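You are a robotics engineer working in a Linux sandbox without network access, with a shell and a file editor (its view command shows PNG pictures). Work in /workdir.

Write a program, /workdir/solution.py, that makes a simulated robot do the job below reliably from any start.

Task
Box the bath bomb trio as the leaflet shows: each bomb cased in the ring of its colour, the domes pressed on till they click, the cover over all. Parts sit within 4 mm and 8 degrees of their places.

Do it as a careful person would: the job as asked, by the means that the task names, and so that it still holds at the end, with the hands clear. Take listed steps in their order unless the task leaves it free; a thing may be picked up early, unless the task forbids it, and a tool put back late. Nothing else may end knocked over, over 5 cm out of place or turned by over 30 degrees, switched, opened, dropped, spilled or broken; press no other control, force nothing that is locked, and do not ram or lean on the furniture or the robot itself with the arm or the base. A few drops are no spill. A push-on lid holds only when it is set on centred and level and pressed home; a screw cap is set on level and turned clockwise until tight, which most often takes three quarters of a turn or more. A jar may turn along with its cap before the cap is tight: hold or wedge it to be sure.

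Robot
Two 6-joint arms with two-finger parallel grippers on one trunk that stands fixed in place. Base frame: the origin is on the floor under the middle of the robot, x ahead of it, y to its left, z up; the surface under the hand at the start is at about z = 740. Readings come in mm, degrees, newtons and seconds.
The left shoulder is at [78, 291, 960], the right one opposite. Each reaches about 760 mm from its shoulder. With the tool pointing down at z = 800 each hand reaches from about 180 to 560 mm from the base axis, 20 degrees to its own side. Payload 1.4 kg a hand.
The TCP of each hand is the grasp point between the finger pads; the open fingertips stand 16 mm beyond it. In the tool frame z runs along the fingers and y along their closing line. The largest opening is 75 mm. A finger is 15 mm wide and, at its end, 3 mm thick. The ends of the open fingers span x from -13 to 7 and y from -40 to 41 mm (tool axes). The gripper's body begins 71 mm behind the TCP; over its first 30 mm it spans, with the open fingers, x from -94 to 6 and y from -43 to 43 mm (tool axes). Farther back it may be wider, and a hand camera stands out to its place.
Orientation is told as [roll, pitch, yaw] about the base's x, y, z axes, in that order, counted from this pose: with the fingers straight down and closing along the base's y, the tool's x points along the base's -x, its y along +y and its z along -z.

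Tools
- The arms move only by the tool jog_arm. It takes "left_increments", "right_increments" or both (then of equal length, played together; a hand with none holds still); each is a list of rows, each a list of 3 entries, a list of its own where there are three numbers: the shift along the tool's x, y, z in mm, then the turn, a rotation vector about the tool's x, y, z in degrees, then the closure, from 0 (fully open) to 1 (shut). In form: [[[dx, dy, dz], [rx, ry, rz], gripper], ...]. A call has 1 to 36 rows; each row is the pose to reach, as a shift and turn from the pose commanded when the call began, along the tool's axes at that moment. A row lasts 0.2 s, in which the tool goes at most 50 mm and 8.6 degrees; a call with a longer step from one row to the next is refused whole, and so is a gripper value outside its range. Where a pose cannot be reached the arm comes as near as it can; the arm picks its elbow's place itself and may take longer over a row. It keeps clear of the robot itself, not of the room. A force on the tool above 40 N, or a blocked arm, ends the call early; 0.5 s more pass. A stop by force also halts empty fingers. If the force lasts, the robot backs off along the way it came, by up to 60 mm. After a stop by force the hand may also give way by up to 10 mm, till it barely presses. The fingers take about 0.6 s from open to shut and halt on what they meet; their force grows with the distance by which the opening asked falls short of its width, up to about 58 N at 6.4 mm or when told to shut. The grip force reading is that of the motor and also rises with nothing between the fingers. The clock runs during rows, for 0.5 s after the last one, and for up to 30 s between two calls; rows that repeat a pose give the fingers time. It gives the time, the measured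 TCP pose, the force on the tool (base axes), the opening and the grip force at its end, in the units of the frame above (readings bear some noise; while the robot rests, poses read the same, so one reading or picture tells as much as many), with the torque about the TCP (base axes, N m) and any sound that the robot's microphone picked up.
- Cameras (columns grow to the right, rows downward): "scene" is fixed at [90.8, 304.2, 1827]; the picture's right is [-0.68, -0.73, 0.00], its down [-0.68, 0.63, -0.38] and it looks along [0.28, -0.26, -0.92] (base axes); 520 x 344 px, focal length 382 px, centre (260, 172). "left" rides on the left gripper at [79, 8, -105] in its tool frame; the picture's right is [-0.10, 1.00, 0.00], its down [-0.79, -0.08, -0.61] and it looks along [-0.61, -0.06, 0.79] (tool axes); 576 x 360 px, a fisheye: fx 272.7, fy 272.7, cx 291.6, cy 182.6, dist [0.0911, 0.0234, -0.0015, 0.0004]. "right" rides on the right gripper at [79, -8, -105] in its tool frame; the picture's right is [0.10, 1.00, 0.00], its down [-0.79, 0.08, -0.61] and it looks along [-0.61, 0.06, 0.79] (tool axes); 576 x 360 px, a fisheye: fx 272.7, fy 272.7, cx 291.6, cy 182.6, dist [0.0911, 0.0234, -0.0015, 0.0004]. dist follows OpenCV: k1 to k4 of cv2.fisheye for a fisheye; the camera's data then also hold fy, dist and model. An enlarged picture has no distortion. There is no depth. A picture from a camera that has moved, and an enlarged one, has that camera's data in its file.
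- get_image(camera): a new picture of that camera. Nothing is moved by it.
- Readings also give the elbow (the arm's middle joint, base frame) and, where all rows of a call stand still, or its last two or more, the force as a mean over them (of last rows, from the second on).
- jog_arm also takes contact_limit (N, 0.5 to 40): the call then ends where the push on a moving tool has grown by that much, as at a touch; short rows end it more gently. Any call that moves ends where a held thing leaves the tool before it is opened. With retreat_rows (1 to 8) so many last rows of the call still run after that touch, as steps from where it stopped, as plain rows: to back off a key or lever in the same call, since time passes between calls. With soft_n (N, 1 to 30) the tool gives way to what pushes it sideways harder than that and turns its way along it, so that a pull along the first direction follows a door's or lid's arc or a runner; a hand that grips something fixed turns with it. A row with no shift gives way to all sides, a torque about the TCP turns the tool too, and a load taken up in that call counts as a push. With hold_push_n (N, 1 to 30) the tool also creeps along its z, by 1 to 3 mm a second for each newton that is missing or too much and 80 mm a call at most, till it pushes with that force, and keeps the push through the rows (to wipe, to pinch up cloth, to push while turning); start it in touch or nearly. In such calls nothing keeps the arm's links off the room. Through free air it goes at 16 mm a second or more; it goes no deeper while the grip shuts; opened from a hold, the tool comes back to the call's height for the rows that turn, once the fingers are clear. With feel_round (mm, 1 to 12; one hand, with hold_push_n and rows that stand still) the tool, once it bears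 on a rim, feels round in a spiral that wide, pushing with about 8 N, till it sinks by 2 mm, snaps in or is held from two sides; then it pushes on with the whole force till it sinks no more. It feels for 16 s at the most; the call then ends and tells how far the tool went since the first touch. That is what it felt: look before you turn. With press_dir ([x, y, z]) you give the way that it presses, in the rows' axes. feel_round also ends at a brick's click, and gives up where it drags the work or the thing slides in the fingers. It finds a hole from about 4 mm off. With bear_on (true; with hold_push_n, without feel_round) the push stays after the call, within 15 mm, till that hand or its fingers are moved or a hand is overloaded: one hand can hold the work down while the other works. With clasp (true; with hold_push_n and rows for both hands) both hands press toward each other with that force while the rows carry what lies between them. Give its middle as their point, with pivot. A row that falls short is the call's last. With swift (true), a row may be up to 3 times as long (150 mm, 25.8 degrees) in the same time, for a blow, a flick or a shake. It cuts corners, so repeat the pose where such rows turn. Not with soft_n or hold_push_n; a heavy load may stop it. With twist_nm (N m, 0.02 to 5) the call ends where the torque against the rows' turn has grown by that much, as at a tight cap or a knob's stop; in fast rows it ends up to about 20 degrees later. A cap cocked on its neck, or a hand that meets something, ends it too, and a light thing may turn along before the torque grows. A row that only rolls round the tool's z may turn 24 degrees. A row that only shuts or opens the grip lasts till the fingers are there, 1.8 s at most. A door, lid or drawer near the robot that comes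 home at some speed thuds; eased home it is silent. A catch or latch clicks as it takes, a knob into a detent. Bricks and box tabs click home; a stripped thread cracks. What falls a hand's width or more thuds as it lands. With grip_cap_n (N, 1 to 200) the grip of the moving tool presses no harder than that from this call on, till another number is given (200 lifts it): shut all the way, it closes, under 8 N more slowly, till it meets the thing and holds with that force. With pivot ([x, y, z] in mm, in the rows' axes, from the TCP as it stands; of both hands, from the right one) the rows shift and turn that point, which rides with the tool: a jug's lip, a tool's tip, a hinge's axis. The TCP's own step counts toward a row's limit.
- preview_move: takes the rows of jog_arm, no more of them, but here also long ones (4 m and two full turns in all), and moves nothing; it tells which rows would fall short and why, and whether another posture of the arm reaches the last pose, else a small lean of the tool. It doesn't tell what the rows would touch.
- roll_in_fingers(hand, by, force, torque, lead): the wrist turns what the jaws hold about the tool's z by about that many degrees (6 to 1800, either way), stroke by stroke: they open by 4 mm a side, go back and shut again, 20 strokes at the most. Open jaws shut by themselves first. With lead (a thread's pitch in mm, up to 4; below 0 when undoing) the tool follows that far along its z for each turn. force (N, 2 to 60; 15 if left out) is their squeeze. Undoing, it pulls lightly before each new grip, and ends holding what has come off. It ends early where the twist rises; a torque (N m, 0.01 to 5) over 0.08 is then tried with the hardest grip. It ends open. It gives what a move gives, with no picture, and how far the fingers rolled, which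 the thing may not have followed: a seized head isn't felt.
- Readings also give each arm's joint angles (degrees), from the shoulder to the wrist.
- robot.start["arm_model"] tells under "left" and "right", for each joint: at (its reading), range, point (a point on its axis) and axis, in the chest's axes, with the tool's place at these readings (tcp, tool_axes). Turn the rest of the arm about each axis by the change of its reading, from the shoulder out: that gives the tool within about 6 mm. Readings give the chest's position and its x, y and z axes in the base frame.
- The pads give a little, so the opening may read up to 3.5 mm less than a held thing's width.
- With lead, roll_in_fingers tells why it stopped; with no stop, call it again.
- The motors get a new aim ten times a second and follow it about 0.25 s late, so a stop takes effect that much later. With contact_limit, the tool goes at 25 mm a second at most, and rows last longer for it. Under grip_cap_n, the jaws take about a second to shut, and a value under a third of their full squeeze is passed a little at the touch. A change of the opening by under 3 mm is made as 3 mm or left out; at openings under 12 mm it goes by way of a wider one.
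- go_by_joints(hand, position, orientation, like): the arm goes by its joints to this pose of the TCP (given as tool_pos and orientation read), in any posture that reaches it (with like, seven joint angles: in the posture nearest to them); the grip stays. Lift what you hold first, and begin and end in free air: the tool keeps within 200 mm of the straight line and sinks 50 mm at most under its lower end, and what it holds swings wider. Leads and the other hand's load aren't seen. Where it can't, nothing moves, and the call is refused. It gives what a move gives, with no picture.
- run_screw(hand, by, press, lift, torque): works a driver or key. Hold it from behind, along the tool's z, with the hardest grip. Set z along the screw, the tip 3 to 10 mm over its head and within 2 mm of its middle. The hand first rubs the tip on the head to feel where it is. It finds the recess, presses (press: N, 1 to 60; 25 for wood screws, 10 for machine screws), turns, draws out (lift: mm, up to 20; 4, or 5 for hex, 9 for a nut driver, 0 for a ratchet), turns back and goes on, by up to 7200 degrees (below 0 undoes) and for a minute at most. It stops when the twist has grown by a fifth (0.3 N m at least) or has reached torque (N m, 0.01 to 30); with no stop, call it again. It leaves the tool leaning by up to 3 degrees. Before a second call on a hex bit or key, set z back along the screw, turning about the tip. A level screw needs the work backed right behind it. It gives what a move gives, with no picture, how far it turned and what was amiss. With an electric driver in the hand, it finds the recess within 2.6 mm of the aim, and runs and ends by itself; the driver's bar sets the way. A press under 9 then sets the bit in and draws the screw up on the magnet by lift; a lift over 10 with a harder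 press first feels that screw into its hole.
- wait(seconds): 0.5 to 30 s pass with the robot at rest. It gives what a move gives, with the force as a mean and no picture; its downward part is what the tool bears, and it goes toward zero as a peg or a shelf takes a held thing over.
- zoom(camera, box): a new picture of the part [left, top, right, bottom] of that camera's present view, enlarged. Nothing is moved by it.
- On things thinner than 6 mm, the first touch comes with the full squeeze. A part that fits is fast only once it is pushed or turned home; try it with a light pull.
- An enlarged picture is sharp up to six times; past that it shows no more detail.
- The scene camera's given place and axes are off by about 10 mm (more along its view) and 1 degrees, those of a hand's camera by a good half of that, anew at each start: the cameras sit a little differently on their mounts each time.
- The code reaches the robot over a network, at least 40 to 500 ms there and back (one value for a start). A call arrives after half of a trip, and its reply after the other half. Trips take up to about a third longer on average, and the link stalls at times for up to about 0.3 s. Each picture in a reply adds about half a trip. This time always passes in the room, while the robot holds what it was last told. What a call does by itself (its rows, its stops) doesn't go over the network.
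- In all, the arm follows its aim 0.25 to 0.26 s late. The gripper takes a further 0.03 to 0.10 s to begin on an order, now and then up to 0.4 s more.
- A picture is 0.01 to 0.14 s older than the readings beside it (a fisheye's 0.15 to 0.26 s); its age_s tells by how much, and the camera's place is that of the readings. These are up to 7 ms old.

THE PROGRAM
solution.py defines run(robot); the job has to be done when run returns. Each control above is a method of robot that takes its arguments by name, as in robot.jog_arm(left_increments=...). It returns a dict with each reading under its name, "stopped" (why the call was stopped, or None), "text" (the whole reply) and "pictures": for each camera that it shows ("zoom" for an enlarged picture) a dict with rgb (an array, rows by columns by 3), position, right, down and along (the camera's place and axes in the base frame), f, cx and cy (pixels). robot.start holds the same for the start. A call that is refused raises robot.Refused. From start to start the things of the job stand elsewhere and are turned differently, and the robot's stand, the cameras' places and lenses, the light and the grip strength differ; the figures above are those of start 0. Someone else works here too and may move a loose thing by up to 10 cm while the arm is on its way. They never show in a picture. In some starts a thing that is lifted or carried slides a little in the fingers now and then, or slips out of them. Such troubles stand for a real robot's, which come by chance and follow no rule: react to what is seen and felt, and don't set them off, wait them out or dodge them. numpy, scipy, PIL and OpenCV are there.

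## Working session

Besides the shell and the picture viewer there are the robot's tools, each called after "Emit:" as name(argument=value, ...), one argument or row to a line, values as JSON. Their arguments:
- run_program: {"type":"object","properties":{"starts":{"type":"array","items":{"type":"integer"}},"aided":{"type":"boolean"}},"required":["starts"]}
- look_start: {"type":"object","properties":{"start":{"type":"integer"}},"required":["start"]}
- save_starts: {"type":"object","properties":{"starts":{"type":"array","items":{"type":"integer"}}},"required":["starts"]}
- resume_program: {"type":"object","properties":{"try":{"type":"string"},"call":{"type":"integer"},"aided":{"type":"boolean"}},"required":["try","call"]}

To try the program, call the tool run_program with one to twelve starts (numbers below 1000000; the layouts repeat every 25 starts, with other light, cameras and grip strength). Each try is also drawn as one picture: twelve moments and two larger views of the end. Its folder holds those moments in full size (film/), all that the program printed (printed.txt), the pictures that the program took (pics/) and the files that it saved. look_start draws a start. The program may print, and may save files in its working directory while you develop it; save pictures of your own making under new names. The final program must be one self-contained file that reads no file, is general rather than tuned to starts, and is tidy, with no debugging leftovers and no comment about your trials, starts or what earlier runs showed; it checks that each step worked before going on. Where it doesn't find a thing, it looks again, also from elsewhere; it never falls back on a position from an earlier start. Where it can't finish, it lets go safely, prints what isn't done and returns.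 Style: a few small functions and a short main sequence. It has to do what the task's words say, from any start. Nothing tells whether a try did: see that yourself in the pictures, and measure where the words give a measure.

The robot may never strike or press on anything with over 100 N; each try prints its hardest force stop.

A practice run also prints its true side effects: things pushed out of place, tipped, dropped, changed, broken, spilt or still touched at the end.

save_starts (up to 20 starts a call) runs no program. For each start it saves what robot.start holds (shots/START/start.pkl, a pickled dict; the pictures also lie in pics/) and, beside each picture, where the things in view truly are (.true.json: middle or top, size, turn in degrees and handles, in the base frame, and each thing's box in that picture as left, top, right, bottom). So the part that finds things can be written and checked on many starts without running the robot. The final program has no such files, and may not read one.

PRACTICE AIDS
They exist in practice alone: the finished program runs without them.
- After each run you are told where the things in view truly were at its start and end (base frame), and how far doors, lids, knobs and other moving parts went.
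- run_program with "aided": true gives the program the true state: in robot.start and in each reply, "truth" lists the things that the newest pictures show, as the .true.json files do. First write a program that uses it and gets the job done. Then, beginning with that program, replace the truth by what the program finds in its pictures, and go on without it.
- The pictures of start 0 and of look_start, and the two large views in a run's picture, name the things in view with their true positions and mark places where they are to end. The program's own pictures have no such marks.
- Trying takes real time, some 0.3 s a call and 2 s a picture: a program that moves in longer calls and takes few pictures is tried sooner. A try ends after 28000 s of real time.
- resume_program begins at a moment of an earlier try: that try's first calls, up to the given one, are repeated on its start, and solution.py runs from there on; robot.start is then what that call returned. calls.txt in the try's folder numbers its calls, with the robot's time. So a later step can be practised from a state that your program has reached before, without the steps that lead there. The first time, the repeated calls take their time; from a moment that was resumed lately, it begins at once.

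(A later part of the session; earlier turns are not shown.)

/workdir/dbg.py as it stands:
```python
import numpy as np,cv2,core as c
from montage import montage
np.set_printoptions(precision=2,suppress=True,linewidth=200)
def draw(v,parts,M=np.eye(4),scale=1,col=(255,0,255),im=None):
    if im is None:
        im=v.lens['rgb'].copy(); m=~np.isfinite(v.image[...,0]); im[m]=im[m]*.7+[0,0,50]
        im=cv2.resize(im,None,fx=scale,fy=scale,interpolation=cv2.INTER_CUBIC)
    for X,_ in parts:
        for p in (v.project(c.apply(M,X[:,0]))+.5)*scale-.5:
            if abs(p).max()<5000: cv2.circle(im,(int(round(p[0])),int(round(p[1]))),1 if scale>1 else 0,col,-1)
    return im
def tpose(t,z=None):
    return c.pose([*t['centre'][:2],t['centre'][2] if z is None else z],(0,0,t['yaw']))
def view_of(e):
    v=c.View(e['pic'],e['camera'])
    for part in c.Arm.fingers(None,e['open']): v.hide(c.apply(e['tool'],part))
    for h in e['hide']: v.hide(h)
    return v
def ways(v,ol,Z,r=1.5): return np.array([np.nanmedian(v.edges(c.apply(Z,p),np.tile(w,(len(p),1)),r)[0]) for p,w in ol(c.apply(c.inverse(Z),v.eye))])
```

```bash
cd /workdir; cat src/e_job.py
```

```text
# ---------------------------------------------------------------- what is where

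PARK = (250, 450, 1000, 0)    # x, y, z and lean of the left hand; the right one mirrors it
LOOKOUTS = [(260, 400, 990, -3), (420, 420, 990, 6), (400, 140, 990, 6), (260, 130, 990, -3), (500, 420, 980, 22),
            (340, 270, 980, 0), (330, 540, 960, 0), (480, 160, 970, 22), (240, 280, 970, -8)]


class Scene:
    """What the hands' cameras have found out about the tray and the things."""

    def __init__(self, robot):
        self.arms = [Arm(robot, name) for name in SIDE]
        self.tray = None
        self.loose, self.boxed = [], []    # the places of boxed things are in the tray's frame
        self.mat = np.zeros(TABLE.shape[:2])

    def things(self):
        return self.loose + [Thing(thing.name, self.tray @ thing.place) for thing in self.boxed]

    def on_tray(self, place):
        return (abs((inverse(self.tray) @ place)[:2, 3]) < (109, 41)).all()

    def travel(self, arm, tool, load=None):
        """Go to a pose, high enough over the things on the way."""
        start = arm.tool
        points = np.concatenate([[(*start[:2, 3], TRAY_TOP)], *(thing.body for thing in self.things())])
        way = cKDTree(np.linspace(start[:2, 3], tool[:2, 3], 40))
        hang = 20 if load is None else start[2, 3] - load.body[:, 2].min()
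        level = points[way.query(points[:, :2])[0] < 110 + (load is not None) * 30, 2].max() + hang + 22
        if norm(start[:2, 3] - tool[:2, 3]) > 25 or norm(twist(inverse(start) @ tool)[3:]) > 10:
            arm.rise(max(level - start[2, 3], 0))
            arm.move(arm.within_reach(raised(tool, max(level - tool[2, 3], 0))))
        arm.move(tool)

    def use(self, arm):
        """Get the other arm out of this one's way."""
        for other in self.arms:
            if other is not arm:
                self.go(other, *PARK)

    def go(self, arm, x, y, z, lean):
        tool = pose((x, y * arm.side, z)) @ spin("y", 180 - lean)
        if norm(arm.tool[:3, 3] - tool[:3, 3]) > 40:
            self.travel(arm, arm.within_reach(tool))

    def read_tray(self, arm, guess, spread, things):
        view = arm.look(apply(guess, TRAY_BODY))
        for thing in things:
            if thing.name != "cover":
                view.hide(thing.body)
        return locate(view, tray_outline, guess, BOX, spread)

    def find_tray(self, arm):
        """The tray's pose, if this arm's camera shows it anywhere."""
        guess = spot_tray(arm.look())
        if guess is not None:
            score, seen = self.read_tray(arm, guess, 20, [Thing(thing.name, guess @ thing.place) for thing in self.boxed])
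            if score > 0.7 and abs(seen[2, 3] - TRAY_TOP) < 70:
                return seen
        return None

    def see_tray(self, arm, part):
        """Measure the tray under a part. Corrects the arm by it, or the tray's known place if it has been moved."""
        score, seen = self.read_tray(arm, self.tray, 9, [*self.things(), part])
        if score < (0.45 if part.name == "cover" else 0.6):
            seen = self.find_tray(arm)
        if seen is None:
            raise Trouble("the tray isn't seen where it was")
        off = twist(inverse(self.tray) @ seen)
        if norm(off[:2]) > 15 or abs(off[5]) > 4:
            self.tray = levelled(seen, TRAY_TOP)
        return arm.calibrate(seen, self.tray)

    def calibrate(self, arm):
        """Find the camera's mount and the tray, then the arm's errors by views of the tray from several sides."""
        self.use(arm)
        views, seen = [], None
        for lookout in LOOKOUTS:
            self.go(arm, *lookout)
            views.append(arm.look())
            if len(views) == 4:
                arm.find_mount(views)
            if len(views) >= 4 and (seen := self.find_tray(arm)) is not None:
                break
        else:
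            raise Trouble("the tray isn't found")
        if self.tray is None:
            self.tray = levelled(seen, TRAY_TOP)
        arm.calibrate(seen, self.tray)
        for back, height, swing in ((70, 230, 0), (70, 140, -25), (30, 110, 0), (90, 170, 25)):
            place = pose(self.tray[:3, 3], (0, 0, arm.bearing(self.tray))) @ pose((-back, 0, height), (0, 0, swing))
            tools = (place @ leaning(lean) for lean in range(10, 35, 5))
            arm.move(arm.within_reach(next(filter(arm.is_easy, tools), place @ leaning(25))))
            if (seen := self.find_tray(arm)) is not None:
                arm.calibrate(seen, self.tray)

    def scan(self, arm, tray_too):
        """Note the things that the hand's camera shows and that aren't known yet."""
        view = arm.look()
        radius = 1.3 * (view.eye[2] - MAT)
        self.mat = np.fmax(self.mat, tint(view.from_above(MAT), "mat") * (norm(TABLE - view.eye[:2]) < radius))
        for guesses in (*spot_bombs(view), *spot_covers(view), *spot_cases(view)):
            point = guesses[0].place[:3, 3]
            if (norm(point[:2] - view.eye[:2]) < radius and (tray_too or not self.on_tray(guesses[0].place))
                    and all(norm(thing.place[:2, 3] - point[:2]) > 30 for thing in self.loose)):
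                self.identify(arm, guesses)

    def identify(self, arm, guesses):
        """Take a close look at something, and note it as what fits it well."""
        view = arm.look(np.concatenate([guess.body for guess in guesses]))
        fits = [(*locate(view, guess.kind.outline, guess.place, guess.kind.freedom, 24), guess) for guess in guesses]
        score, place, guess = max(fits, key=lambda found: found[0])
        known = any(thing.name == guess.name and norm(thing.place[:3, 3] - place[:3, 3]) < 25 for thing in self.things())
        if score > 0.6 and -25 < place[2, 3] - guess.kind.rest - MAT < 45 and not known:
            self.loose.append(Thing(guess.name, place))

    def survey(self, wanted, near=None):
        """Look round till all the wanted things are known; first from the lookouts nearest to a place."""
        stops = [(arm, lookout) for part in (LOOKOUTS[:4], LOOKOUTS[4:]) for arm in self.arms for lookout in part]
        if near is not None:
            stops.sort(key=lambda stop: norm(near[:2, 3] - (stop[1][0] + 30, stop[1][1] * stop[0].side)))
        for arm, lookout in stops:
            names = [thing.name for thing in self.loose]
            if all(names.count(name) >= wanted.count(name) for name in wanted):
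                break
            self.use(arm)
            self.go(arm, *lookout)
            self.scan(arm, near is not None)

    def measure(self, arm, thing, spread, held=False):
        """Take a thing's place from a close look; one that isn't there is forgotten. A cup gives in the grip."""
        kind = thing.kind
        squash = (1, min(arm.opening / kind.widths[0], 1) if held and thing.name == "cup" else 1, 1)
        view = arm.look(apply(thing.place, kind.body + np.sign(kind.body) * (spread + 4)))
        score, thing.place = locate(view, lambda eye: [(curve * squash, colour) for curve, colour in kind.outline(eye)],
                                    thing.place, kind.freedom, spread)
        if score < 0.45:
            self.loose = [other for other in self.loose if other is not thing]
            raise Trouble(f"the {thing.name} isn't seen where it should be")

    def free_places(self, name):
        """Places on the bare mat where a thing of this kind could be set down."""
        kind = KINDS[name]
        room = distance_transform_edt(self.mat > 0.5) * 2
        others = cKDTree(np.concatenate([apply(self.tray, TRAY_BODY), *(thing.body for thing in self.things())])[:, :2])
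        for x, y in TABLE[::20, ::20][room[::20, ::20] > 42]:
            for yaw in range(0, 180, 30) if kind.freedom is BOX else (0,):
                place = pose((x, y, MAT + kind.rest), (0, 0, yaw))
                points = apply(place, kind.body)[:, :2]
                if (map_coordinates(room, (points - TABLE[0, 0]).T / 2, order=0).min() > 10
                        and others.query(points)[0].min() > 25):
                    yield place


# ---------------------------------------------------------------- the job

@dataclass
class Stance:
    """A way to hold a thing at a place."""
    cost: float
    arm: Arm
    place: np.ndarray    # the thing's pose, turned as the hand needs it
    hold: np.ndarray     # the tool's pose in the thing's frame
    width: float


@dataclass
class Load:
    """A thing in the fingers."""
    thing: Thing
    held: np.ndarray     # its pose in the tool's frame
    stance: Stance       # how and where it was taken


class Job(Scene):
    """The steps of the boxing."""

    def __init__(self, robot):
        super().__init__(robot)
        self.load = None
        self.last = None     # where the last thing was handled
        self.failures = 0
        self.chance = np.random.default_rng(0)

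    def stances(self, name, place):
        """The best stance at a place for each arm, turn of the grip and lean of the hand."""
        kind, best = KINDS[name], {}
        bodies = [thing.body for thing in self.things() if norm(thing.place[:2, 3] - place[:2, 3]) > 15]
        others = cKDTree(np.concatenate([apply(self.tray, TRAY_BODY - (0, 0, 30 * self.on_tray(place))), *bodies]))
        for arm, turn, lean in product(self.arms, kind.widths, range(0, 50, 5)):
            hold = pose((0, 0, kind.pinch), (0, 0, turn)) @ leaning(lean)
            hand = hand_points(min(kind.widths[turn] + 16, 75))
            yaws = (heading(place[:, 0]) + np.array([0, 180]) if kind.freedom is BOX
                    else arm.bearing(place) + np.arange(-75, 76, 15))
            for yaw in yaws:
                swing = (yaw + turn - arm.bearing(place) + 180) % 360 - 180
                tool = turned(place, yaw) @ hold
                if abs(swing) < 100 and arm.is_easy(tool) and arm.is_easy(raised(tool, 60)):
                    gap = others.query(apply(tool, hand))[0].min()
                    cost = ((lean - 15) / 12) ** 2 + (swing / 60) ** 2 + (max(18 - gap, 0) / 4) ** 2 + turn / 90
                    cost += self.failures * self.chance.uniform(0, 3)
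                    key = arm, turn, lean * (kind.freedom is not BALL)
                    if key not in best or cost < best[key].cost:
                        best[key] = Stance(cost, arm, turned(place, yaw), hold, kind.widths[turn])
        return best

    @staticmethod
    def best_pair(picks, drops):
        """The cost and the stances of the best way to take a thing at one place and set it at another."""
        return min([(0.6 * picks[key].cost + drops[key].cost, picks[key], drops[key]) for key in picks if key in drops],
                   key=lambda pair: pair[0], default=(np.inf, None, None))

    def plan(self, thing, drops):
        """How to take a thing and where to set it: at its goal, or at a place from which that is easier."""
        picks = self.stances(thing.name, thing.place)
        cost, pick, drop = self.best_pair(picks, drops)
        direct = True
        if cost > min([stance.cost for stance in drops.values()], default=np.inf) + 5:
            for place in self.free_places(thing.name):
                between = self.stances(thing.name, place)
                first, second = self.best_pair(picks, between), self.best_pair(between, drops)
                if (total := 0.5 * first[0] + second[0] + 2 + norm(place[:3, 3] - thing.place[:3, 3]) / 300) < cost:
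                    cost, pick, drop, direct = total, first[1], first[2], False
        if pick is None:
            raise Trouble(f"no hand can bring the {thing.name} to its place")
        return pick, drop, direct

    def take(self, thing, stance):
        """Home in on a thing, grip it and lift it."""
        arm, hold, thing.place = stance.arm, stance.hold, stance.place
        self.use(arm)
        self.travel(arm, raised(thing.place @ hold, 60))
        self.measure(arm, thing, 24)
        arm.move(raised(thing.place @ hold, 22))
        self.measure(arm, thing, 9)
        arm.grip(stance.width + 16)
        arm.settle(PINCH, raised(thing.place @ hold @ PINCH, 22), across=1.3, turn=2)
        arm.move(thing.place @ hold, 50)
        for _ in range(3):
            self.measure(arm, thing, 5)
            if not arm.settle(PINCH, thing.place @ hold @ PINCH, across=1.3, turn=2):
                break
        self.loose.remove(thing)
        stance.place = thing.place
        self.load = Load(thing, inverse(arm.tool) @ thing.place, stance)
        arm.grip(0)
        arm.rise(30, 60)
        self.check_load()

    def check_load(self):
        """See that the thing is still in the fingers, and how it lies there."""
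        thing, arm = self.load.thing, self.load.stance.arm
        if abs(arm.opening - self.load.stance.width) > 9:
            raise Trouble(f"the {thing.name} isn't in the fingers")
        thing.place = arm.tool @ self.load.held
        self.measure(arm, thing, 9, held=True)
        self.load.held = inverse(arm.tool) @ thing.place

    def let_go(self):
        thing, arm = self.load.thing, self.load.stance.arm
        thing.place, self.load = arm.tool @ self.load.held, None
        self.loose.append(thing)
        arm.grip(arm.opening + 15)
        arm.rise(40, 60)
        arm.grip(75)

    def set_down(self, place):
        """Put the load down and open the fingers."""
        arm, tool = self.load.stance.arm, place @ inverse(self.load.held)
        self.travel(arm, raised(tool, 25), self.load.thing)
        arm.move(raised(tool, -4), 40)
        self.let_go()

    def sight(self, seat):
        """Look at the load and at the tray; gives where the seat is."""
        self.check_load()
        return self.see_tray(self.load.stance.arm, self.load.thing) @ seat

    def over_cup(self, arm, seat):
        """The seat, shifted as its cup stands: that has some play in its ring."""
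        tray = self.see_tray(arm, self.load.thing)
        cup = Thing("cup", tray @ levelled(seat, KINDS["cup"].seat))
        score, place = fit(arm.look(cup.body), cup_outline, cup.place, (3, 3, *[0.01] * 4), (3, 2, 1.5, 1, 1))
        if score < 0.3:
            raise Trouble("the cup isn't seen in its ring")
        return pose((inverse(tray) @ place)[:3, 3] * (1, 1, 0) - seat[:3, 3] * (1, 1, 0)) @ seat

    def enter(self, seat):
        """Line the load up just over its seat and dip it in. Tells whether it went in."""
        arm, load, kind = self.load.stance.arm, self.load, self.load.thing.kind
        for _ in range(4):
            entry = raised(self.sight(seat), kind.entry)
            if not arm.settle(load.held, entry, 4, turn=0.3 if kind.freedom is BOX else 5):
                break
        depth = min(4, kind.entry - kind.release)
        arm.sink(load.held, entry, depth)
        return arm.miss(arm.q, load.held, entry)[2] < 2 - depth or depth < 4

    def put(self, stance):
        """Bring the load over its seat, line it up by sight, lower it and let go."""
        arm, load, kind = stance.arm, self.load, self.load.thing.kind
        seat = inverse(self.tray) @ stance.place
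        self.travel(arm, raised(stance.place @ inverse(load.held), kind.stops[0]), load.thing)
        if load.thing.name == "dome":
            seat = self.over_cup(arm, seat)
        for height in kind.stops[1:]:
            arm.move(raised(self.sight(seat) @ inverse(load.held), height), 60)
        outward = inverse(self.tray)[:3, :3] @ spin("z", arm.bearing(stance.place))[:3, 0]
        if not any(self.enter(pose(shift * outward) @ seat) for shift in (0, -1, 1)):
            raise Trouble(f"the {load.thing.name} doesn't go in")
        if kind.entry - kind.release > 4:
            arm.move(raised(self.sight(seat) @ inverse(load.held), kind.release), 25)
        self.let_go()

    def sits(self, arm, thing, seat):
        """Whether a look shows the thing level in its seat."""
        self.measure(arm, thing, 12)
        in_hand = inverse(arm.tool) @ thing.place
        place = inverse(self.see_tray(arm, thing)) @ arm.tool @ in_hand
        thing.place = self.tray @ place
        return norm(place[:3, 3] - seat[:3, 3]) < 3 and tilt(place) < 5

    def press_home(self, dome):
        """Press on a dome's top with the fingertips till it clicks. Gives the arm that did."""
        stance = min(self.stances("dome", dome.place).values(), key=lambda stance: stance.cost)
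        arm, top = stance.arm, stance.place @ stance.hold
        self.use(arm)
        self.travel(arm, raised(top, 50))
        self.measure(arm, dome, 12)
        top[:3, 3] = dome.place[:3, 3] + (0, 0, 30.5)
        arm.grip(20)
        arm.move(raised(top @ inverse(TIPS), 6), 60)
        arm.settle(TIPS, top, 4, 1.0)
        arm.sink(TIPS, top, 2)
        dome.clicked = arm.press(top) or dome.clicked
        arm.rise(30, 60)
        arm.grip(75)
        return arm

    def try_to_box(self, name, seat):
        """One go at getting a thing into its seat. Gives the thing if it sits there now."""
        self.survey([name], self.last)
        things = [thing for thing in self.loose if thing.name == name]
        if not things:
            raise Trouble(f"no {name} is found")
        thing = min(things, key=lambda thing: norm(thing.place[:2, 3] - (self.tray @ seat)[:2, 3]))
        self.last = thing.place
        pick, drop, direct = self.plan(thing, self.stances(name, self.tray @ seat))
        self.take(thing, pick)
        if thing.kind.freedom is BALL:
            self.load.held[:3, :3] = drop.hold[:3, :3].T
        if not direct:
            self.set_down(drop.place)
            return None
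        self.put(drop)
        if not self.sits(drop.arm, thing, seat):
            raise Trouble(f"the {name} doesn't sit right")
        if name == "dome" and not (self.sits(self.press_home(thing), thing, seat) and thing.clicked):
            raise Trouble("the dome isn't home")
        return thing

    def recover(self):
        """After a trouble: put back what is still held, and bring the hands up."""
        if self.load and self.load.stance.arm.opening > 12:
            self.set_down(self.load.stance.place)
        self.load = None
        for arm in self.arms:
            arm.rise(max(860 - arm.tool[2, 3], 0))
            arm.grip(75)

    def box(self, name, ring):
        seat = pose((RINGS[ring], 0, KINDS[name].seat))
        self.failures = 0
        for _ in range(8):
            try:
                if thing := self.try_to_box(name, seat):
                    self.loose.remove(thing)
                    self.boxed.append(Thing(name, seat))
                    return
            except Trouble as trouble:
                print(f"{name}, {ring} ring: {trouble}")
                self.failures += 1
                self.recover()
        raise Trouble(f"the {name} won't go into its place")


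def run(robot):
    steps = [(name.format(ring), ring) for name in ("cup", "{} bomb", "dome") for ring in RINGS] + [("cover", "purple")]
    job = Job(robot)
    try:
        for arm in job.arms:
            job.calibrate(arm)
        job.survey([name for name, _ in steps])
        while steps:
            job.box(*steps[0])
            steps.pop(0)
    except Trouble as trouble:
        print(f"Stopped: {trouble}. Not done:", ", ".join(f"{name} ({ring} ring)" for name, ring in steps))
    job.use(None)
```

```bash
cd /workdir; cat spy.py; cat build.py; cat summ.py; cat off.py; ls runs | tail -30
```

```text
"""dev: logs what core does, with the truth beside it where the run is aided"""
import sys,time,pickle,functools,traceback
from dbg import *
S=dict(n=0,t=0,truth=[],all={},views=[],job=None)
def log(*a):
    with open('log.txt','a') as f: print('%4d'%S['t'],*a,file=f)
class Rob:
    def __init__(s,r): s.r=r; s.start=r.start; s.Refused=r.Refused; s.calls=0; s.note(r.start)
    def note(s,r):
        S['t']=r.get('time',S['t'])
        if r.get('pictures'): S['truth']=r.get('truth',[])
        if r.get('heard'): log('   HEARD',r['heard'])
        if r.get('stopped'): log('   STOPPED',r['stopped'])
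    def __getattr__(s,n):
        def f(**k):
            s.calls+=1
            try: r=getattr(s.r,n)(**k)
            except s.Refused as e: log('   REFUSED',n,e); raise
            s.note(r); return r
        return f
def fmt(P,yaw=False): return '(%.1f %.1f %.1f|%.1f %.1f%s)'%(*P[:3,3],*(P[:2,2]*57.3),'|%.1f'%c.heading(P[:,0]) if yaw else '')
def true_near(name,p):
    key={'bomb':'small'}.get(name.split()[-1],name.split()[-1]); T=[t for t in S['truth'] if key in t['name']]
    if not T: return ''
    t=min(T,key=lambda t:c.norm(np.array(t['centre'][:2])-p[:2])); o='T%s t%d'%(tuple(int(x) for x in t['centre']),t['tilt'])
    if key in('tray','cover'): o+=' y%d'%t['yaw']
    Y=[y for y in S['truth'] if 'tray' in y['name']]
    if Y and key!='tray':
        l=c.apply(c.inverse(tpose(Y[0],764)),t['centre'])
        if abs(l[0])<120 and abs(l[1])<50: o+=' rel(%.1f %.1f)'%(l[0],l[1])
    return o
_locate=c.locate
def locate(view,outline,guess,freedom,spread):
    g,P=_locate(view,outline,guess,freedom,spread); fr=sys._getframe(1)
    while fr.f_code.co_name.startswith('<'): fr=fr.f_back
    who=fr.f_code.co_name; name=(fr.f_locals['thing'].name if who=='measure' else None) or {c.tray_outline:'tray'}.get(outline) or [k for k,v in c.KINDS.items() if v.outline is outline][0]
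    S['n']+=1; tag=who[:4]+'_'+name.replace(' ','')
    cv2.imwrite('d%03d_%s.jpg'%(S['n'],tag),draw(view,outline(c.apply(c.inverse(P),view.eye)),P,col=(0,0,255) if name=='cover' else (255,0,255))[::-1,::-1,::-1])
    arm=fr.f_locals.get('arm'); S['views'].append(dict(n=S['n'],who=who,name=name,pic={**view.lens,'rgb':cv2.imencode('.png',view.lens['rgb'])[1]},nan=np.packbits(np.isnan(view.image[...,0])),camera=view.camera,guess=guess,spread=spread,P=P,g=g,tool=arm.tool,open=arm.opening,held=fr.f_locals.get('held'),truth=S['truth']))
    d=c.twist(c.inverse(guess)@P)
    log('   %3d'%S['n'],tag,'%.2f'%g,fmt(P,name in('tray','cover')),'d(%.1f %.1f %.1f)'%tuple(d[:3]),('op%.1f'%arm.opening if fr.f_locals.get('held') else ''),true_near(name,P[:3,3]))
    return g,P
c.locate=locate
def wrap(cls,name,before=None,after=None):
    f=getattr(cls,name)
    def g(self,*a,**k):
        if before: log(before(self,*a,**k))
        r=f(self,*a,**k)
        if after: log(after(self,r,*a,**k))
        return r
    setattr(cls,name,g)
def st(s): return '%s r%d lean%d swing%d c%.1f w%d'%(s.arm.name[0],c.norm(s.place[:2,3]-s.arm.shoulder[:2,3]),np.degrees(np.arccos(-s.hold[2,2]))+.5,(c.heading(-(s.place@s.hold)[:,0])-s.arm.bearing(s.place)+180)%360-180,s.cost,s.width)
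wrap(c.Job,'box',before=lambda j,n,r:'BOX %s %s call %d cpu %d'%(n,r,j.arms[0].robot.calls,time.process_time()))
wrap(c.Job,'plan',after=lambda j,r,*a:' PLAN %s -> %s %s'%(st(r[0]),st(r[1]),'' if r[2] else 'RELAY %s'%fmt(r[1].place,1)))
wrap(c.Job,'sits',after=lambda j,r,a,t,s:' SEAT %s %s %s'%(t.name,fmt(c.inverse(s)@c.inverse(j.tray)@t.place,t.name=='cover'),r))
wrap(c.Job,'recover',before=lambda j:' TROUBLE %s'%(sys.exc_info()[1],))
wrap(c.Scene,'calibrate',after=lambda j,r,a:' CALIB %s %s'%(a.name,a.errors.round(1)))
wrap(c.Scene,'survey',after=lambda j,r,*a:' LOOSE %s'%' '.join(t.name[:3]+str(t.place[:2,3].round().astype(int)) for t in j.loose) if len(a)==1 else '')
wrap(c.Arm,'sink',before=lambda a,h,g,d:'  over %s'%a.miss(a.q,h,g).round(1),after=lambda a,r,h,g,d:'  sunk %s'%a.miss(a.q,h,g).round(1))
wrap(c.Job,'let_go',before=lambda j:'  release at %s'%(fmt(c.inverse(j.tray)@j.load.stance.arm.tool@j.load.held)))
wrap(c.Arm,'press',before=lambda a,g:'  press from %s'%a.miss(a.q,c.TIPS,g).round(1),after=lambda a,r,g:'  PRESSED %s %s'%(r,a.miss(a.q,c.TIPS,g).round(1)))
wrap(c.Job,'over_cup',after=lambda j,r,a,s:'  cup at %s'%r[:2,3].round(1))
wrap(c.Job,'enter',after=lambda j,r,s:'  ENTER %s %s'%(j.load.thing.name,r))
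_play=c.Arm.play
def play(a,aims):
    _play(a,aims); f=sys._getframe(1)
    if f.f_code.co_name=='press':
        R=c.spin('z',-a.bearing(a.tool))[:3,:3]; log('     f',f.f_locals['force'],'off',(R@a.miss(a.q,c.TIPS,f.f_locals['goal'])[:3]).round(1),'F',(R@a.reply[a.name+'_force']).round(1),'dq',(a.q-f.f_locals['q']).round(1))
    f=f.f_back
    if f.f_code.co_name=='settle':
        L=f.f_locals; R=c.spin('z',-a.bearing(a.tool))[:3,:3]; log('     settle',(R@L['off'][:3]).round(1),L['off'][3].round(1),'step',L['step'][[1,3,4,5]].round(2),'got',(a.q-S['q'])[[1,3,4,5]].round(2))
def play0(a,aims):
    S['q']=a.q.copy()
_jog=c.Arm.jog
def jog(a,steps,**k):
    S['q']=a.q.copy(); _jog(a,steps,**k)
c.Arm.play=play; c.Arm.jog=jog
def run(robot):
    try: c.run(Rob(robot)); log('END cpu %d'%time.process_time())
    except BaseException: log('CRASH',traceback.format_exc()); raise
    finally: pickle.dump(S['views'],open('views.pkl','wb'))
import glob
def build():
    s=''.join(open(f).read() for f in sorted(glob.glob('/workdir/src/*.py')))
    open('/workdir/core.py','w').write(s); return s
if __name__=='__main__': build()
"""python3 summ.py 023: one block for each try of a run"""
import sys,glob,re
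for d in sorted(glob.glob(f'/workdir/runs/{sys.argv[1]}_*')):
    o=[]
    for l in open(d+'/log.txt'):
        t=l[:5].strip(); w=l[5:].split()
        if not w: continue
        if w[0]=='BOX': o.append('|'+(w[1][0] if w[2]!='bomb' else 'b')+('v' if w[1]=='cover' else ''))
        elif w[0]=='TROUBLE': o.append(f' [{t}: '+' '.join(w[1:])[:60]+'] ')
        elif w[0]=='PLAN' and 'RELAY' in l: o.append('R')
        elif w[0]=='ENTER' and w[-1]=='False': o.append('x')
        elif w[0]=='PRESSED': o.append('+' if w[1]=='True' else '-')
        elif w[0] in('STOPPED','REFUSED','CRASH'): o.append(f' <{t}: '+' '.join(w)[:70]+'> ')
        elif w[0]=='HEARD' and w[1]!='snap': o.append(f' <{t}: {" ".join(w[1:])}> ')
        elif w[0]=='END': o.append(f' END {t}')
    print(d.split('/')[-1][4:],''.join(o))
"""dev: offline access to the saved views"""
import pickle,glob,cv2,numpy as np,core as c
from dbg import draw,tpose,ways
def load(run):
    return {v['n']:v for v in pickle.load(open(glob.glob(f'/workdir/runs/{run}/views.pkl')[0],'rb'))}
def view(v):
    pic={**v['pic'],'rgb':cv2.imdecode(v['pic']['rgb'],1)}
    w=c.View(pic,v['camera']); m=np.unpackbits(v['nan'])[:w.image[...,0].size].reshape(w.image.shape[:2])>0
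    w.image[m]=np.nan
    return w
ORIGIN={'cup':14,'dome':-13.7,'cover':-42,'bomb':0}
def truth_rel(v,t_est):
    """true origin of the thing in the true tray's frame"""
    key={'bomb':'small'}.get(v['name'].split()[-1],v['name'].split()[-1])
    Y=[y for y in v['truth'] if 'tray' in y['name']][0]
    T=[t for t in v['truth'] if key in t['name']]
    L=[c.apply(c.inverse(tpose(Y,764)),t['centre'])+(0,0,ORIGIN[v['name'].split()[-1]]) for t in T]
    k=np.argmin([c.norm(l-t_est) for l in L]); return L[k],T[k]
009_start3
009_start5
009_start7
010_start0
010_start2
011_start7
012_start20
012_start7
013_start0
013_start13
013_start20
013_start7
014_start0
015_start0
016_start0
017_start0
018_start0
019_start0
020_start0
020_start21
021_start0
021_start21
022_start0
022_start21
023_start0
023_start12
023_start20
023_start21
023_start22
023_start5
```

```bash
cd /workdir; wc runs/023_start5/log.txt; grep -v '^ *settle\|^ *f ' runs/023_start5/log.txt | cut -c1-230 | sed -n 1,140p
```

```text
  494  7311 43206 runs/023_start5/log.txt
  32      1 read_tray 1.00 (541.9 -85.9 759.4|-0.2 -0.5|-89.7) d(-34.9 -15.5 22.6)  T(539, -88, 755) t0 y-90
  40      2 read_tray 1.00 (537.4 -87.8 768.6|0.1 1.0|-89.6) d(-4.2 -4.6 4.6)  T(539, -88, 755) t0 y-90
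  45      3 read_tray 1.00 (542.5 -84.2 765.1|0.0 0.2|-89.6) d(0.2 0.5 1.1)  T(539, -88, 755) t0 y-90
  50      4 read_tray 1.00 (541.2 -86.1 764.3|0.0 -0.1|-89.7) d(0.1 -0.8 0.3)  T(539, -88, 755) t0 y-90
  55      5 read_tray 1.00 (540.8 -85.8 763.1|0.3 -0.2|-89.6) d(-0.2 0.8 -0.9)  T(539, -88, 755) t0 y-90
  55  CALIB left [ 0.8 -1.7  2.7 -0.1 -1.   0.5 -0.   2.  -0.9  0.3 -0.3 -0.5]
  84      6 read_tray 1.00 (529.3 -87.5 756.7|1.6 1.9|-87.1) d(0.8 -3.1 3.0)  T(539, -88, 755) t0 y-90
  90      7 read_tray 1.00 (545.7 -94.3 765.2|-0.8 0.3|-90.1) d(0.3 -0.3 1.2)  T(539, -88, 755) t0 y-90
  95      8 read_tray 1.00 (542.7 -84.4 764.6|-0.1 0.1|-89.8) d(0.4 0.7 0.6)  T(539, -88, 755) t0 y-90
 100      9 read_tray 1.00 (542.5 -84.9 763.9|-0.4 -0.1|-89.7) d(0.9 0.5 -0.1)  T(539, -88, 755) t0 y-90
 105     10 read_tray 1.00 (543.6 -86.8 765.1|-0.4 -0.3|-89.6) d(0.8 -0.4 1.1)  T(539, -88, 755) t0 y-90
 105  CALIB right [-1.6 -5.9 -3.1 -0.2 -0.2  0.4  0.   0.8 -1.9 -0.7 -1.1  2.9]
 119     11 iden_orangebomb 1.00 (568.5 270.6 770.4|-0.0 0.0) d(-3.5 -5.4 2.4)  T(573, 268, 768) t0
 119     12 iden_purplebomb 1.00 (392.2 299.5 770.3|-0.0 0.0) d(0.2 -4.5 2.3)  T(394, 298, 768) t0
 119     13 iden_cup 0.94 (482.8 403.0 769.1|0.8 0.1) d(6.5 1.0 -4.9)  T(486, 401, 754) t0
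 119     14 iden_dome 0.23 (505.7 404.4 725.3|-3.1 0.6) d(4.2 2.4 -20.7)  T(473, -278, 762) t0
 119     15 iden_cup 0.13 (438.8 31.7 760.6|3.1 -1.9) d(10.6 -16.5 -13.4)  T(447, -182, 760) t0
 119     16 iden_dome 0.21 (445.4 31.7 776.8|-9.0 10.0) d(-3.9 14.2 30.8)  T(473, -278, 762) t0
 119     17 iden_cup 0.22 (246.2 510.8 786.4|0.9 0.1) d(-7.1 -2.7 12.4)  T(486, 401, 754) t0
 119     18 iden_dome 0.11 (257.7 503.2 762.7|-1.0 -0.1) d(-1.4 -19.9 16.7)  T(473, -278, 762) t0
 119     19 iden_cup 0.21 (477.3 109.3 758.2|7.0 -4.3) d(4.8 -19.7 -15.8)  T(679, 249, 754) t0
 119     20 iden_dome 0.19 (500.7 106.8 744.5|3.3 -10.0) d(3.4 1.6 -1.5)  T(473, -278, 762) t0
 128     21 iden_greenbomb 0.82 (446.5 17.0 768.9|0.0 0.0) d(-1.5 5.0 0.9)  T(445, 16, 768) t0
 128     22 iden_cup 0.17 (441.8 49.3 774.5|-0.8 -3.0) d(2.5 -0.4 0.5)  T(447, -182, 760) t0
 128     23 iden_dome 0.22 (452.2 25.4 770.9|0.1 12.9) d(2.8 9.5 24.9)  T(473, -278, 762) t0
 128     24 iden_cup 0.26 (480.2 113.9 760.8|8.3 -7.3) d(0.5 -16.4 -13.2)  T(679, 249, 754) t0
 128     25 iden_dome 0.12 (494.5 99.1 776.1|4.1 -3.6) d(1.2 -4.7 30.1)  T(473, -278, 762) t0
 128     26 iden_cup 0.19 (485.6 202.9 758.5|12.2 -9.8) d(5.9 -10.0 -15.5)  T(486, 401, 754) t0
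 128     27 iden_dome 0.09 (485.5 198.8 733.3|-5.2 4.2) d(-7.8 5.0 -12.7)  T(473, -278, 762) t0
 128     28 iden_cup 0.16 (487.7 288.4 756.7|10.1 -9.3) d(9.9 -8.9 -17.3)  T(486, 401, 754) t0
 128     29 iden_dome 0.13 (479.1 312.3 728.5|-0.1 -2.9) d(-12.1 26.4 -17.5)  T(473, -278, 762) t0
 139     30 iden_cup 1.00 (448.9 -181.5 774.9|0.5 -0.1) d(0.8 -1.1 0.9)  T(447, -182, 760) t0
 139     31 iden_dome 0.21 (463.4 -215.3 733.5|-2.1 6.3) d(2.6 -5.6 -12.5)  T(473, -278, 762) t0
 139     32 iden_cup 0.29 (464.5 -244.1 777.9|-0.9 2.2) d(-0.9 3.4 3.9)  T(447, -182, 760) t0
 139     33 iden_dome 0.83 (477.0 -279.3 744.7|0.5 0.1) d(-2.5 3.7 -1.3)  T(473, -278, 762) t0
 139     34 iden_cup 0.10 (484.9 185.9 755.4|6.0 -3.8) d(6.0 -2.2 -18.6)  T(679, 249, 754) t0
 139     35 iden_dome 0.09 (486.3 192.7 727.0|2.8 0.1) d(-8.0 0.5 -19.0)  T(473, -278, 762) t0
 139     36 iden_cup 0.12 (482.9 99.2 754.2|3.8 -10.0) d(6.0 -8.3 -19.8)  T(679, 249, 754) t0
 139     37 iden_dome 0.09 (480.4 104.7 737.4|3.8 1.3) d(-11.8 0.4 -8.6)  T(473, -278, 762) t0
 139     38 iden_cup 0.87 (673.3 249.8 771.6|0.9 -0.0) d(4.4 2.2 -2.4)  T(679, 249, 754) t0
 139     39 iden_dome 0.28 (695.3 256.2 731.7|-1.4 3.1) d(-6.2 -0.8 -14.3)  T(473, -278, 762) t0
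 150     40 iden_cup 0.19 (477.6 100.4 757.2|12.5 -5.4) d(11.0 -8.6 -16.8)  T(679, 249, 754) t0
 150     41 iden_dome 0.09 (478.9 103.3 734.8|-2.0 3.6) d(-12.2 -3.6 -11.2)  T(473, -278, 762) t0
 150     42 iden_cup 0.18 (263.3 311.1 771.2|2.8 0.7) d(12.0 -17.1 -2.8)  T(486, 401, 754) t0
 150     43 iden_dome 0.07 (254.0 361.1 770.5|-1.9 0.4) d(-3.1 16.0 24.5)  T(473, -278, 762) t0
 150     44 iden_cup 0.17 (476.3 186.3 759.5|12.6 -1.6) d(13.5 -5.3 -14.5)  T(679, 249, 754) t0
 150     45 iden_dome 0.07 (485.1 194.8 722.1|1.2 0.5) d(-1.8 -1.9 -23.9)  T(473, -278, 762) t0
 165     46 iden_cup 0.36 (370.9 -372.5 799.0|-0.5 -4.4) d(-17.1 -4.9 25.0)  T(447, -182, 760) t0
 165     47 iden_dome 0.81 (401.1 -367.5 748.5|0.3 0.9) d(-4.2 -3.4 2.5)  T(395, -366, 762) t0
 165     48 iden_cup 0.24 (418.0 -455.4 796.0|-2.0 -5.6) d(-20.0 2.7 22.0)  T(447, -182, 760) t0
 165     49 iden_dome 0.91 (451.3 -464.0 751.0|0.6 1.1) d(-8.2 -1.8 5.0)  T(446, -463, 762) t0
 174     50 iden_cover 0.92 (636.7 -431.3 744.0|-0.1 0.6|108.2) d(-1.5 -0.2 -2.0)  T(629, -433, 788) t0 y-72
 174  LOOSE ora[569 271] pur[392 300] cup[483 403] gre[447  17] cup[ 449 -181] dom[ 477 -279] cup[673 250] dom[ 401 -368] dom[ 451 -464] cov[ 637 -431]
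 174 BOX cup orange call 100 cpu 22
 174 
 174  PLAN r r406 lean25 swing0 c0.7 w52 -> r r558 lean25 swing0 c0.7 w52 
 183     51 meas_cup 0.92 (453.7 -179.5 772.6|-0.0 0.1) d(5.1 0.4 -2.2)  T(447, -182, 760) t0
 186     52 meas_cup 0.92 (454.2 -178.4 772.0|-0.1 0.1) d(0.8 1.0 -0.6)  T(447, -182, 760) t0
 190      settle [-1.  -1.4 -0. ] -0.2 step [ 0.   -0.24 -0.45  0.  ] got [ 0.   -0.25 -0.5   0.02]
 193     53 meas_cup 0.96 (454.1 -178.7 771.3|-0.1 0.1) d(-0.1 -0.3 -0.7)  T(447, -182, 760) t0
 195      settle [ 1.  -1.1  1. ] -0.1 step [ 0.    0.24 -0.37  0.  ] got [-0.05  0.13 -0.5  -0.  ]
 195     54 meas_cup 0.97 (454.2 -179.5 771.4|-0.1 0.1) d(-0.2 -0.8 0.1)  T(447, -182, 760) t0
 201     55 meas_cup 0.95 (451.4 -179.0 803.0|0.8 0.1) d(-1.5 0.5 0.7) op49.4 T(445, -182, 790) t0
 211     56 meas_cup 0.85 (541.0 -18.2 827.9|0.0 0.1) d(-0.1 -0.0 0.0) op49.4 T(541, -22, 814) t0 rel(-66.0 2.0)
 211     57 read_tray 1.00 (540.8 -83.2 763.2|-0.2 -0.2|-89.6) d(-2.7 -1.0 -0.8)  T(539, -88, 755) t0 y-90
 215     58 meas_cup 0.78 (542.1 -14.8 799.2|-0.3 -0.4) d(0.1 0.0 -0.0) op49.4 T(540, -15, 785) t1 rel(-73.0 1.0)
 215     59 read_tray 1.00 (543.0 -86.6 763.3|-0.2 0.0|-89.8) d(0.7 1.1 -0.7)  T(539, -88, 755) t0 y-90
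 218     60 meas_cup 0.80 (543.4 -16.8 784.9|-0.5 0.1) d(0.1 -0.0 -0.0) op49.4 T(542, -19, 771) t1 rel(-69.0 3.0)
 218     61 read_tray 1.00 (541.9 -85.3 763.5|-0.2 -0.1|-89.7) d(-0.6 0.1 -0.5)  T(539, -88, 755) t0 y-90
 222      settle [ 0.7 -0.6  0. ] 0.1 step [ 0.    0.18 -0.19  0.  ] got [ 0.04  0.5  -0.2  -0.05]
 224      settle [-1.1 -0.4 -0.3] 0.1 step [ 0.   -0.27 -0.14  0.  ] got [-0.01 -0.43 -0.14 -0.04]
 226      settle [0.8 0.4 0. ] 0.3 step [0.   0.19 0.15 0.  ] got [-0.02  0.25  0.13  0.04]
 226     62 meas_cup 0.80 (541.7 -16.8 784.7|-0.2 0.1) d(0.0 0.0 -0.0) op49.4 T(541, -19, 770) t0 rel(-69.0 2.0)
 226     63 read_tray 1.00 (541.9 -85.2 763.5|-0.2 -0.0|-89.7) d(-0.6 0.0 -0.5)  T(539, -88, 755) t0 y-90
 226   over [0.3 0.4 3.1 0.2]
 229   sunk [-1.2  0.1 -0.6  0.2]
 229   ENTER cup True
 229   release at (-68.5 -1.3 17.2|-0.4 0.3)
 235     64 meas_cup 0.95 (541.8 -17.3 780.2|-0.1 0.0) d(1.4 -0.7 -1.0)  T(540, -19, 766) t0 rel(-69.0 1.0)
 235     65 read_tray 1.00 (541.8 -85.9 764.1|-0.1 0.0|-89.8) d(-0.0 -0.1 0.1)  T(539, -88, 755) t0 y-90
 235  SEAT cup (-0.5 0.2 0.1|0.0 0.0) True
 235 BOX cup purple call 136 cpu 24
 235 
 235  PLAN l r615 lean35 swing0 c2.8 w52 -> l r403 lean35 swing0 c2.8 w52 RELAY (410.0 100.0 774.0|0.0 0.0|-29.7)
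 256     66 meas_cup 0.93 (678.8 250.9 767.6|-0.1 -0.1) d(5.5 1.5 -3.9)  T(679, 249, 754) t0
 259     67 meas_cup 0.05 (679.1 250.1 767.0|2.5 0.5) d(0.4 -0.8 -0.6)  T(770, 265, 754) t0
 259  TROUBLE the cup isn't seen where it should be
 265 
 265  PLAN l r435 lean15 swing0 c0.2 w52 -> l r403 lean15 swing-15 c0.5 w52 RELAY (410.0 100.0 774.0|0.0 0.0|-44.7)
 274     68 meas_cup 0.88 (485.0 402.2 768.7|0.4 -0.1) d(2.0 -1.3 -0.4)  T(486, 401, 754) t0
 277     69 meas_cup 0.87 (484.8 403.0 768.3|0.3 0.0) d(0.0 0.8 -0.4)  T(486, 401, 754) t0
 281      settle [-2.5 -1.  -1.7] -0.1 step [-0.22 -0.41  0.34  0.  ] got [-0.03 -0.16  0.3   0.  ]
 283      settle [-1.6 -0.2 -1.4] -0.0 step [-0.19 -0.24  0.05  0.  ] got [-0.02 -0.45  0.01  0.02]
 285      settle [-0.  -1.  -1.4] -0.1 step [-0.2   0.13  0.33  0.  ] got [-0.05  0.04  0.39 -0.03]
 287     70 meas_cup 0.85 (484.8 402.7 767.9|0.2 0.0) d(-0.1 -0.4 -0.4)  T(486, 401, 754) t0
 293     71 meas_cup 0.85 (481.8 402.8 794.0|1.5 -0.0) d(0.1 0.8 -0.1) op49.9 T(482, 401, 780) t1
 307   release at (-187.5 -132.5 10.2|0.2 0.4)
 312 
 312  PLAN r r531 lean20 swing-15 c0.2 w52 -> r r527 lean20 swing45 c1.4 w52 
 331     72 meas_cup 0.89 (407.8 98.6 774.5|-0.0 0.2) d(-1.9 -1.6 0.3)  T(407, 99, 760) t0
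 334     73 meas_cup 0.95 (407.6 99.4 774.1|-0.0 0.1) d(0.2 0.8 -0.4)  T(407, 99, 760) t0
 337      settle [-0.8 -1.7 -2.3] -0.2 step [-0.27 -0.01 -0.55  0.  ] got [ 0.03  0.07 -0.94 -0.07]
 340      settle [-0.7  0.5 -2.2] 0.1 step [-0.24  0.01  0.19  0.  ] got [-0.21 -0.07  0.52  0.05]
 342      settle [-1.3 -0.6 -1.7] -0.1 step [-0.18 -0.18 -0.19  0.  ] got [-0.5  -1.15 -0.36 -0.06]
 344      settle [2.3 1.7 0.9] 0.2 step [0.   0.53 0.53 0.  ] got [0.07 0.93 0.81 0.03]
 346      settle [-1.4 -1.2  0.1] -0.1 step [ 0.   -0.33 -0.39  0.  ] got [-0.   -0.75 -0.5   0.03]
 348      settle [2.3 0.4 1.1] 0.0 step [0.   0.52 0.12 0.  ] got [0.09 1.03 0.28 0.04]
 350     74 meas_cup 0.98 (407.5 100.0 773.5|0.0 0.3) d(0.4 0.6 -0.6)  T(407, 99, 760) t0
 356     75 meas_cup 0.98 (408.1 98.5 801.5|-0.3 0.7) d(0.5 -0.4 -0.5) op50.2 T(407, 98, 788) t1
 366     76 meas_cup 0.94 (544.7 -84.2 836.0|-0.7 -0.2) d(0.1 -0.0 -0.2) op50.2 T(540, -85, 822) t1 rel(-3.0 1.0)
 366     77 read_tray 1.00 (543.4 -87.5 764.4|-0.2 -0.6|-89.8) d(1.7 1.5 0.4)  T(539, -88, 755) t0 y-90
 370     78 meas_cup 0.92 (544.0 -86.4 798.6|-0.1 -0.7) d(-0.0 -0.0 0.0) op50.2 T(540, -88, 785) t0 rel(0.0 1.0)
 370     79 read_tray 1.00 (543.2 -87.2 764.1|-0.2 -0.6|-89.8) d(1.3 1.3 0.1)  T(539, -88, 755) t0 y-90
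 373     80 meas_cup 0.91 (543.6 -87.2 784.9|-0.5 -0.3) d(-0.0 0.0 0.0) op50.2 T(540, -90, 772) t1 rel(2.0 1.0)
 373     81 read_tray 1.00 (542.4 -86.6 763.6|-0.1 -0.5|-89.7) d(0.7 0.5 -0.4)  T(539, -88, 755) t0 y-90
 376      settle [-0.3 -1.   0. ] -0.2 step [ 0.   -0.06 -0.32  0.  ] got [-0.13 -0.21 -0.71  0.03]
 379      settle [-0.2  1.2  0. ] -0.1 step [ 0.   -0.05  0.4   0.  ] got [-0.06 -0.06  0.57  0.03]
 379     82 meas_cup 0.88 (543.2 -86.3 785.4|-0.5 -0.4) d(0.0 -0.0 -0.0) op50.2 T(540, -89, 772) t0 rel(1.0 1.0)
 379     83 read_tray 1.00 (542.2 -86.1 763.9|-0.2 -0.4|-89.8) d(0.3 0.3 -0.1)  T(539, -88, 755) t0 y-90
 379   over [ 1.1 -0.1  3.5 -0.2]
 382   sunk [-0.5 -0.9 -0.6 -0.1]
 382   ENTER cup True
 382   release at (1.2 -0.4 17.3|0.2 -0.0)
 387     84 meas_cup 0.90 (541.1 -86.1 780.3|0.1 -0.4) d(0.7 0.7 -1.0)  T(538, -89, 766) t0 rel(1.0 -1.0)
 387     85 read_tray 1.00 (541.8 -85.2 764.2|0.1 -0.4|-89.6) d(-0.6 -0.1 0.2)  T(539, -88, 755) t0 y-90
 387  SEAT cup (0.8 -0.6 0.1|0.0 -0.0) True
 387 BOX cup green call 209 cpu 31
 403     86 iden_cup 0.62 (526.8 -137.8 782.3|0.6 -0.2) d(-5.8 9.9 8.3)  T(538, -89, 766) t0 rel(1.0 -1.0)
 403     87 iden_dome 0.37 (547.1 -168.7 748.3|-1.5 -0.9) d(-5.8 5.5 2.3)  T(473, -278, 762) t0
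 403     88 iden_cup 0.97 (540.4 -19.0 779.6|0.5 -0.1) d(-1.8 2.1 5.6)  T(540, -20, 766) t0 rel(-68.0 1.0)
 403     89 iden_dome 0.47 (532.5 -13.4 768.2|4.2 -5.4) d(-30.8 22.6 22.2)  T(473, -278, 762) t0
 403     90 iden_cup 1.00 (539.3 -87.8 780.1|0.5 -0.1) d(-2.9 4.3 6.1)  T(538, -89, 766) t0 rel(1.0 -1.0)
 403     91 iden_dome 0.18 (564.8 -113.2 736.7|-6.7 5.8) d(1.5 0.2 -9.3)  T(473, -278, 762) t0
 403     92 iden_cup 0.29 (463.7 -243.7 777.9|-0.4 2.1) d(-1.7 3.8 3.9)  T(538, -89, 766) t0 rel(1.0 -1.0)
 403     93 iden_dome 0.84 (476.6 -280.1 743.8|0.6 0.0) d(-3.0 2.9 -2.2)  T(473, -278, 762) t0
 403     94 iden_cup 0.08 (484.8 186.1 755.3|7.0 -1.0) d(7.9 -5.8 -18.7)  T(540, -20, 766) t0 rel(-68.0 1.0)
 403     95 iden_dome 0.09 (478.9 191.9 737.8|3.5 -1.7) d(-13.2 -4.5 -8.2)  T(473, -278, 762) t0
 403     96 iden_cup 0.11 (486.5 100.8 759.7|2.5 -2.9) d(7.6 -8.6 -14.3)  T(540, -20, 766) t0 rel(-68.0 1.0)
 403     97 iden_dome 0.10 (486.8 102.2 725.2|3.5 -4.1) d(-7.5 -4.2 -20.8)  T(473, -278, 762) t0
 403 
```

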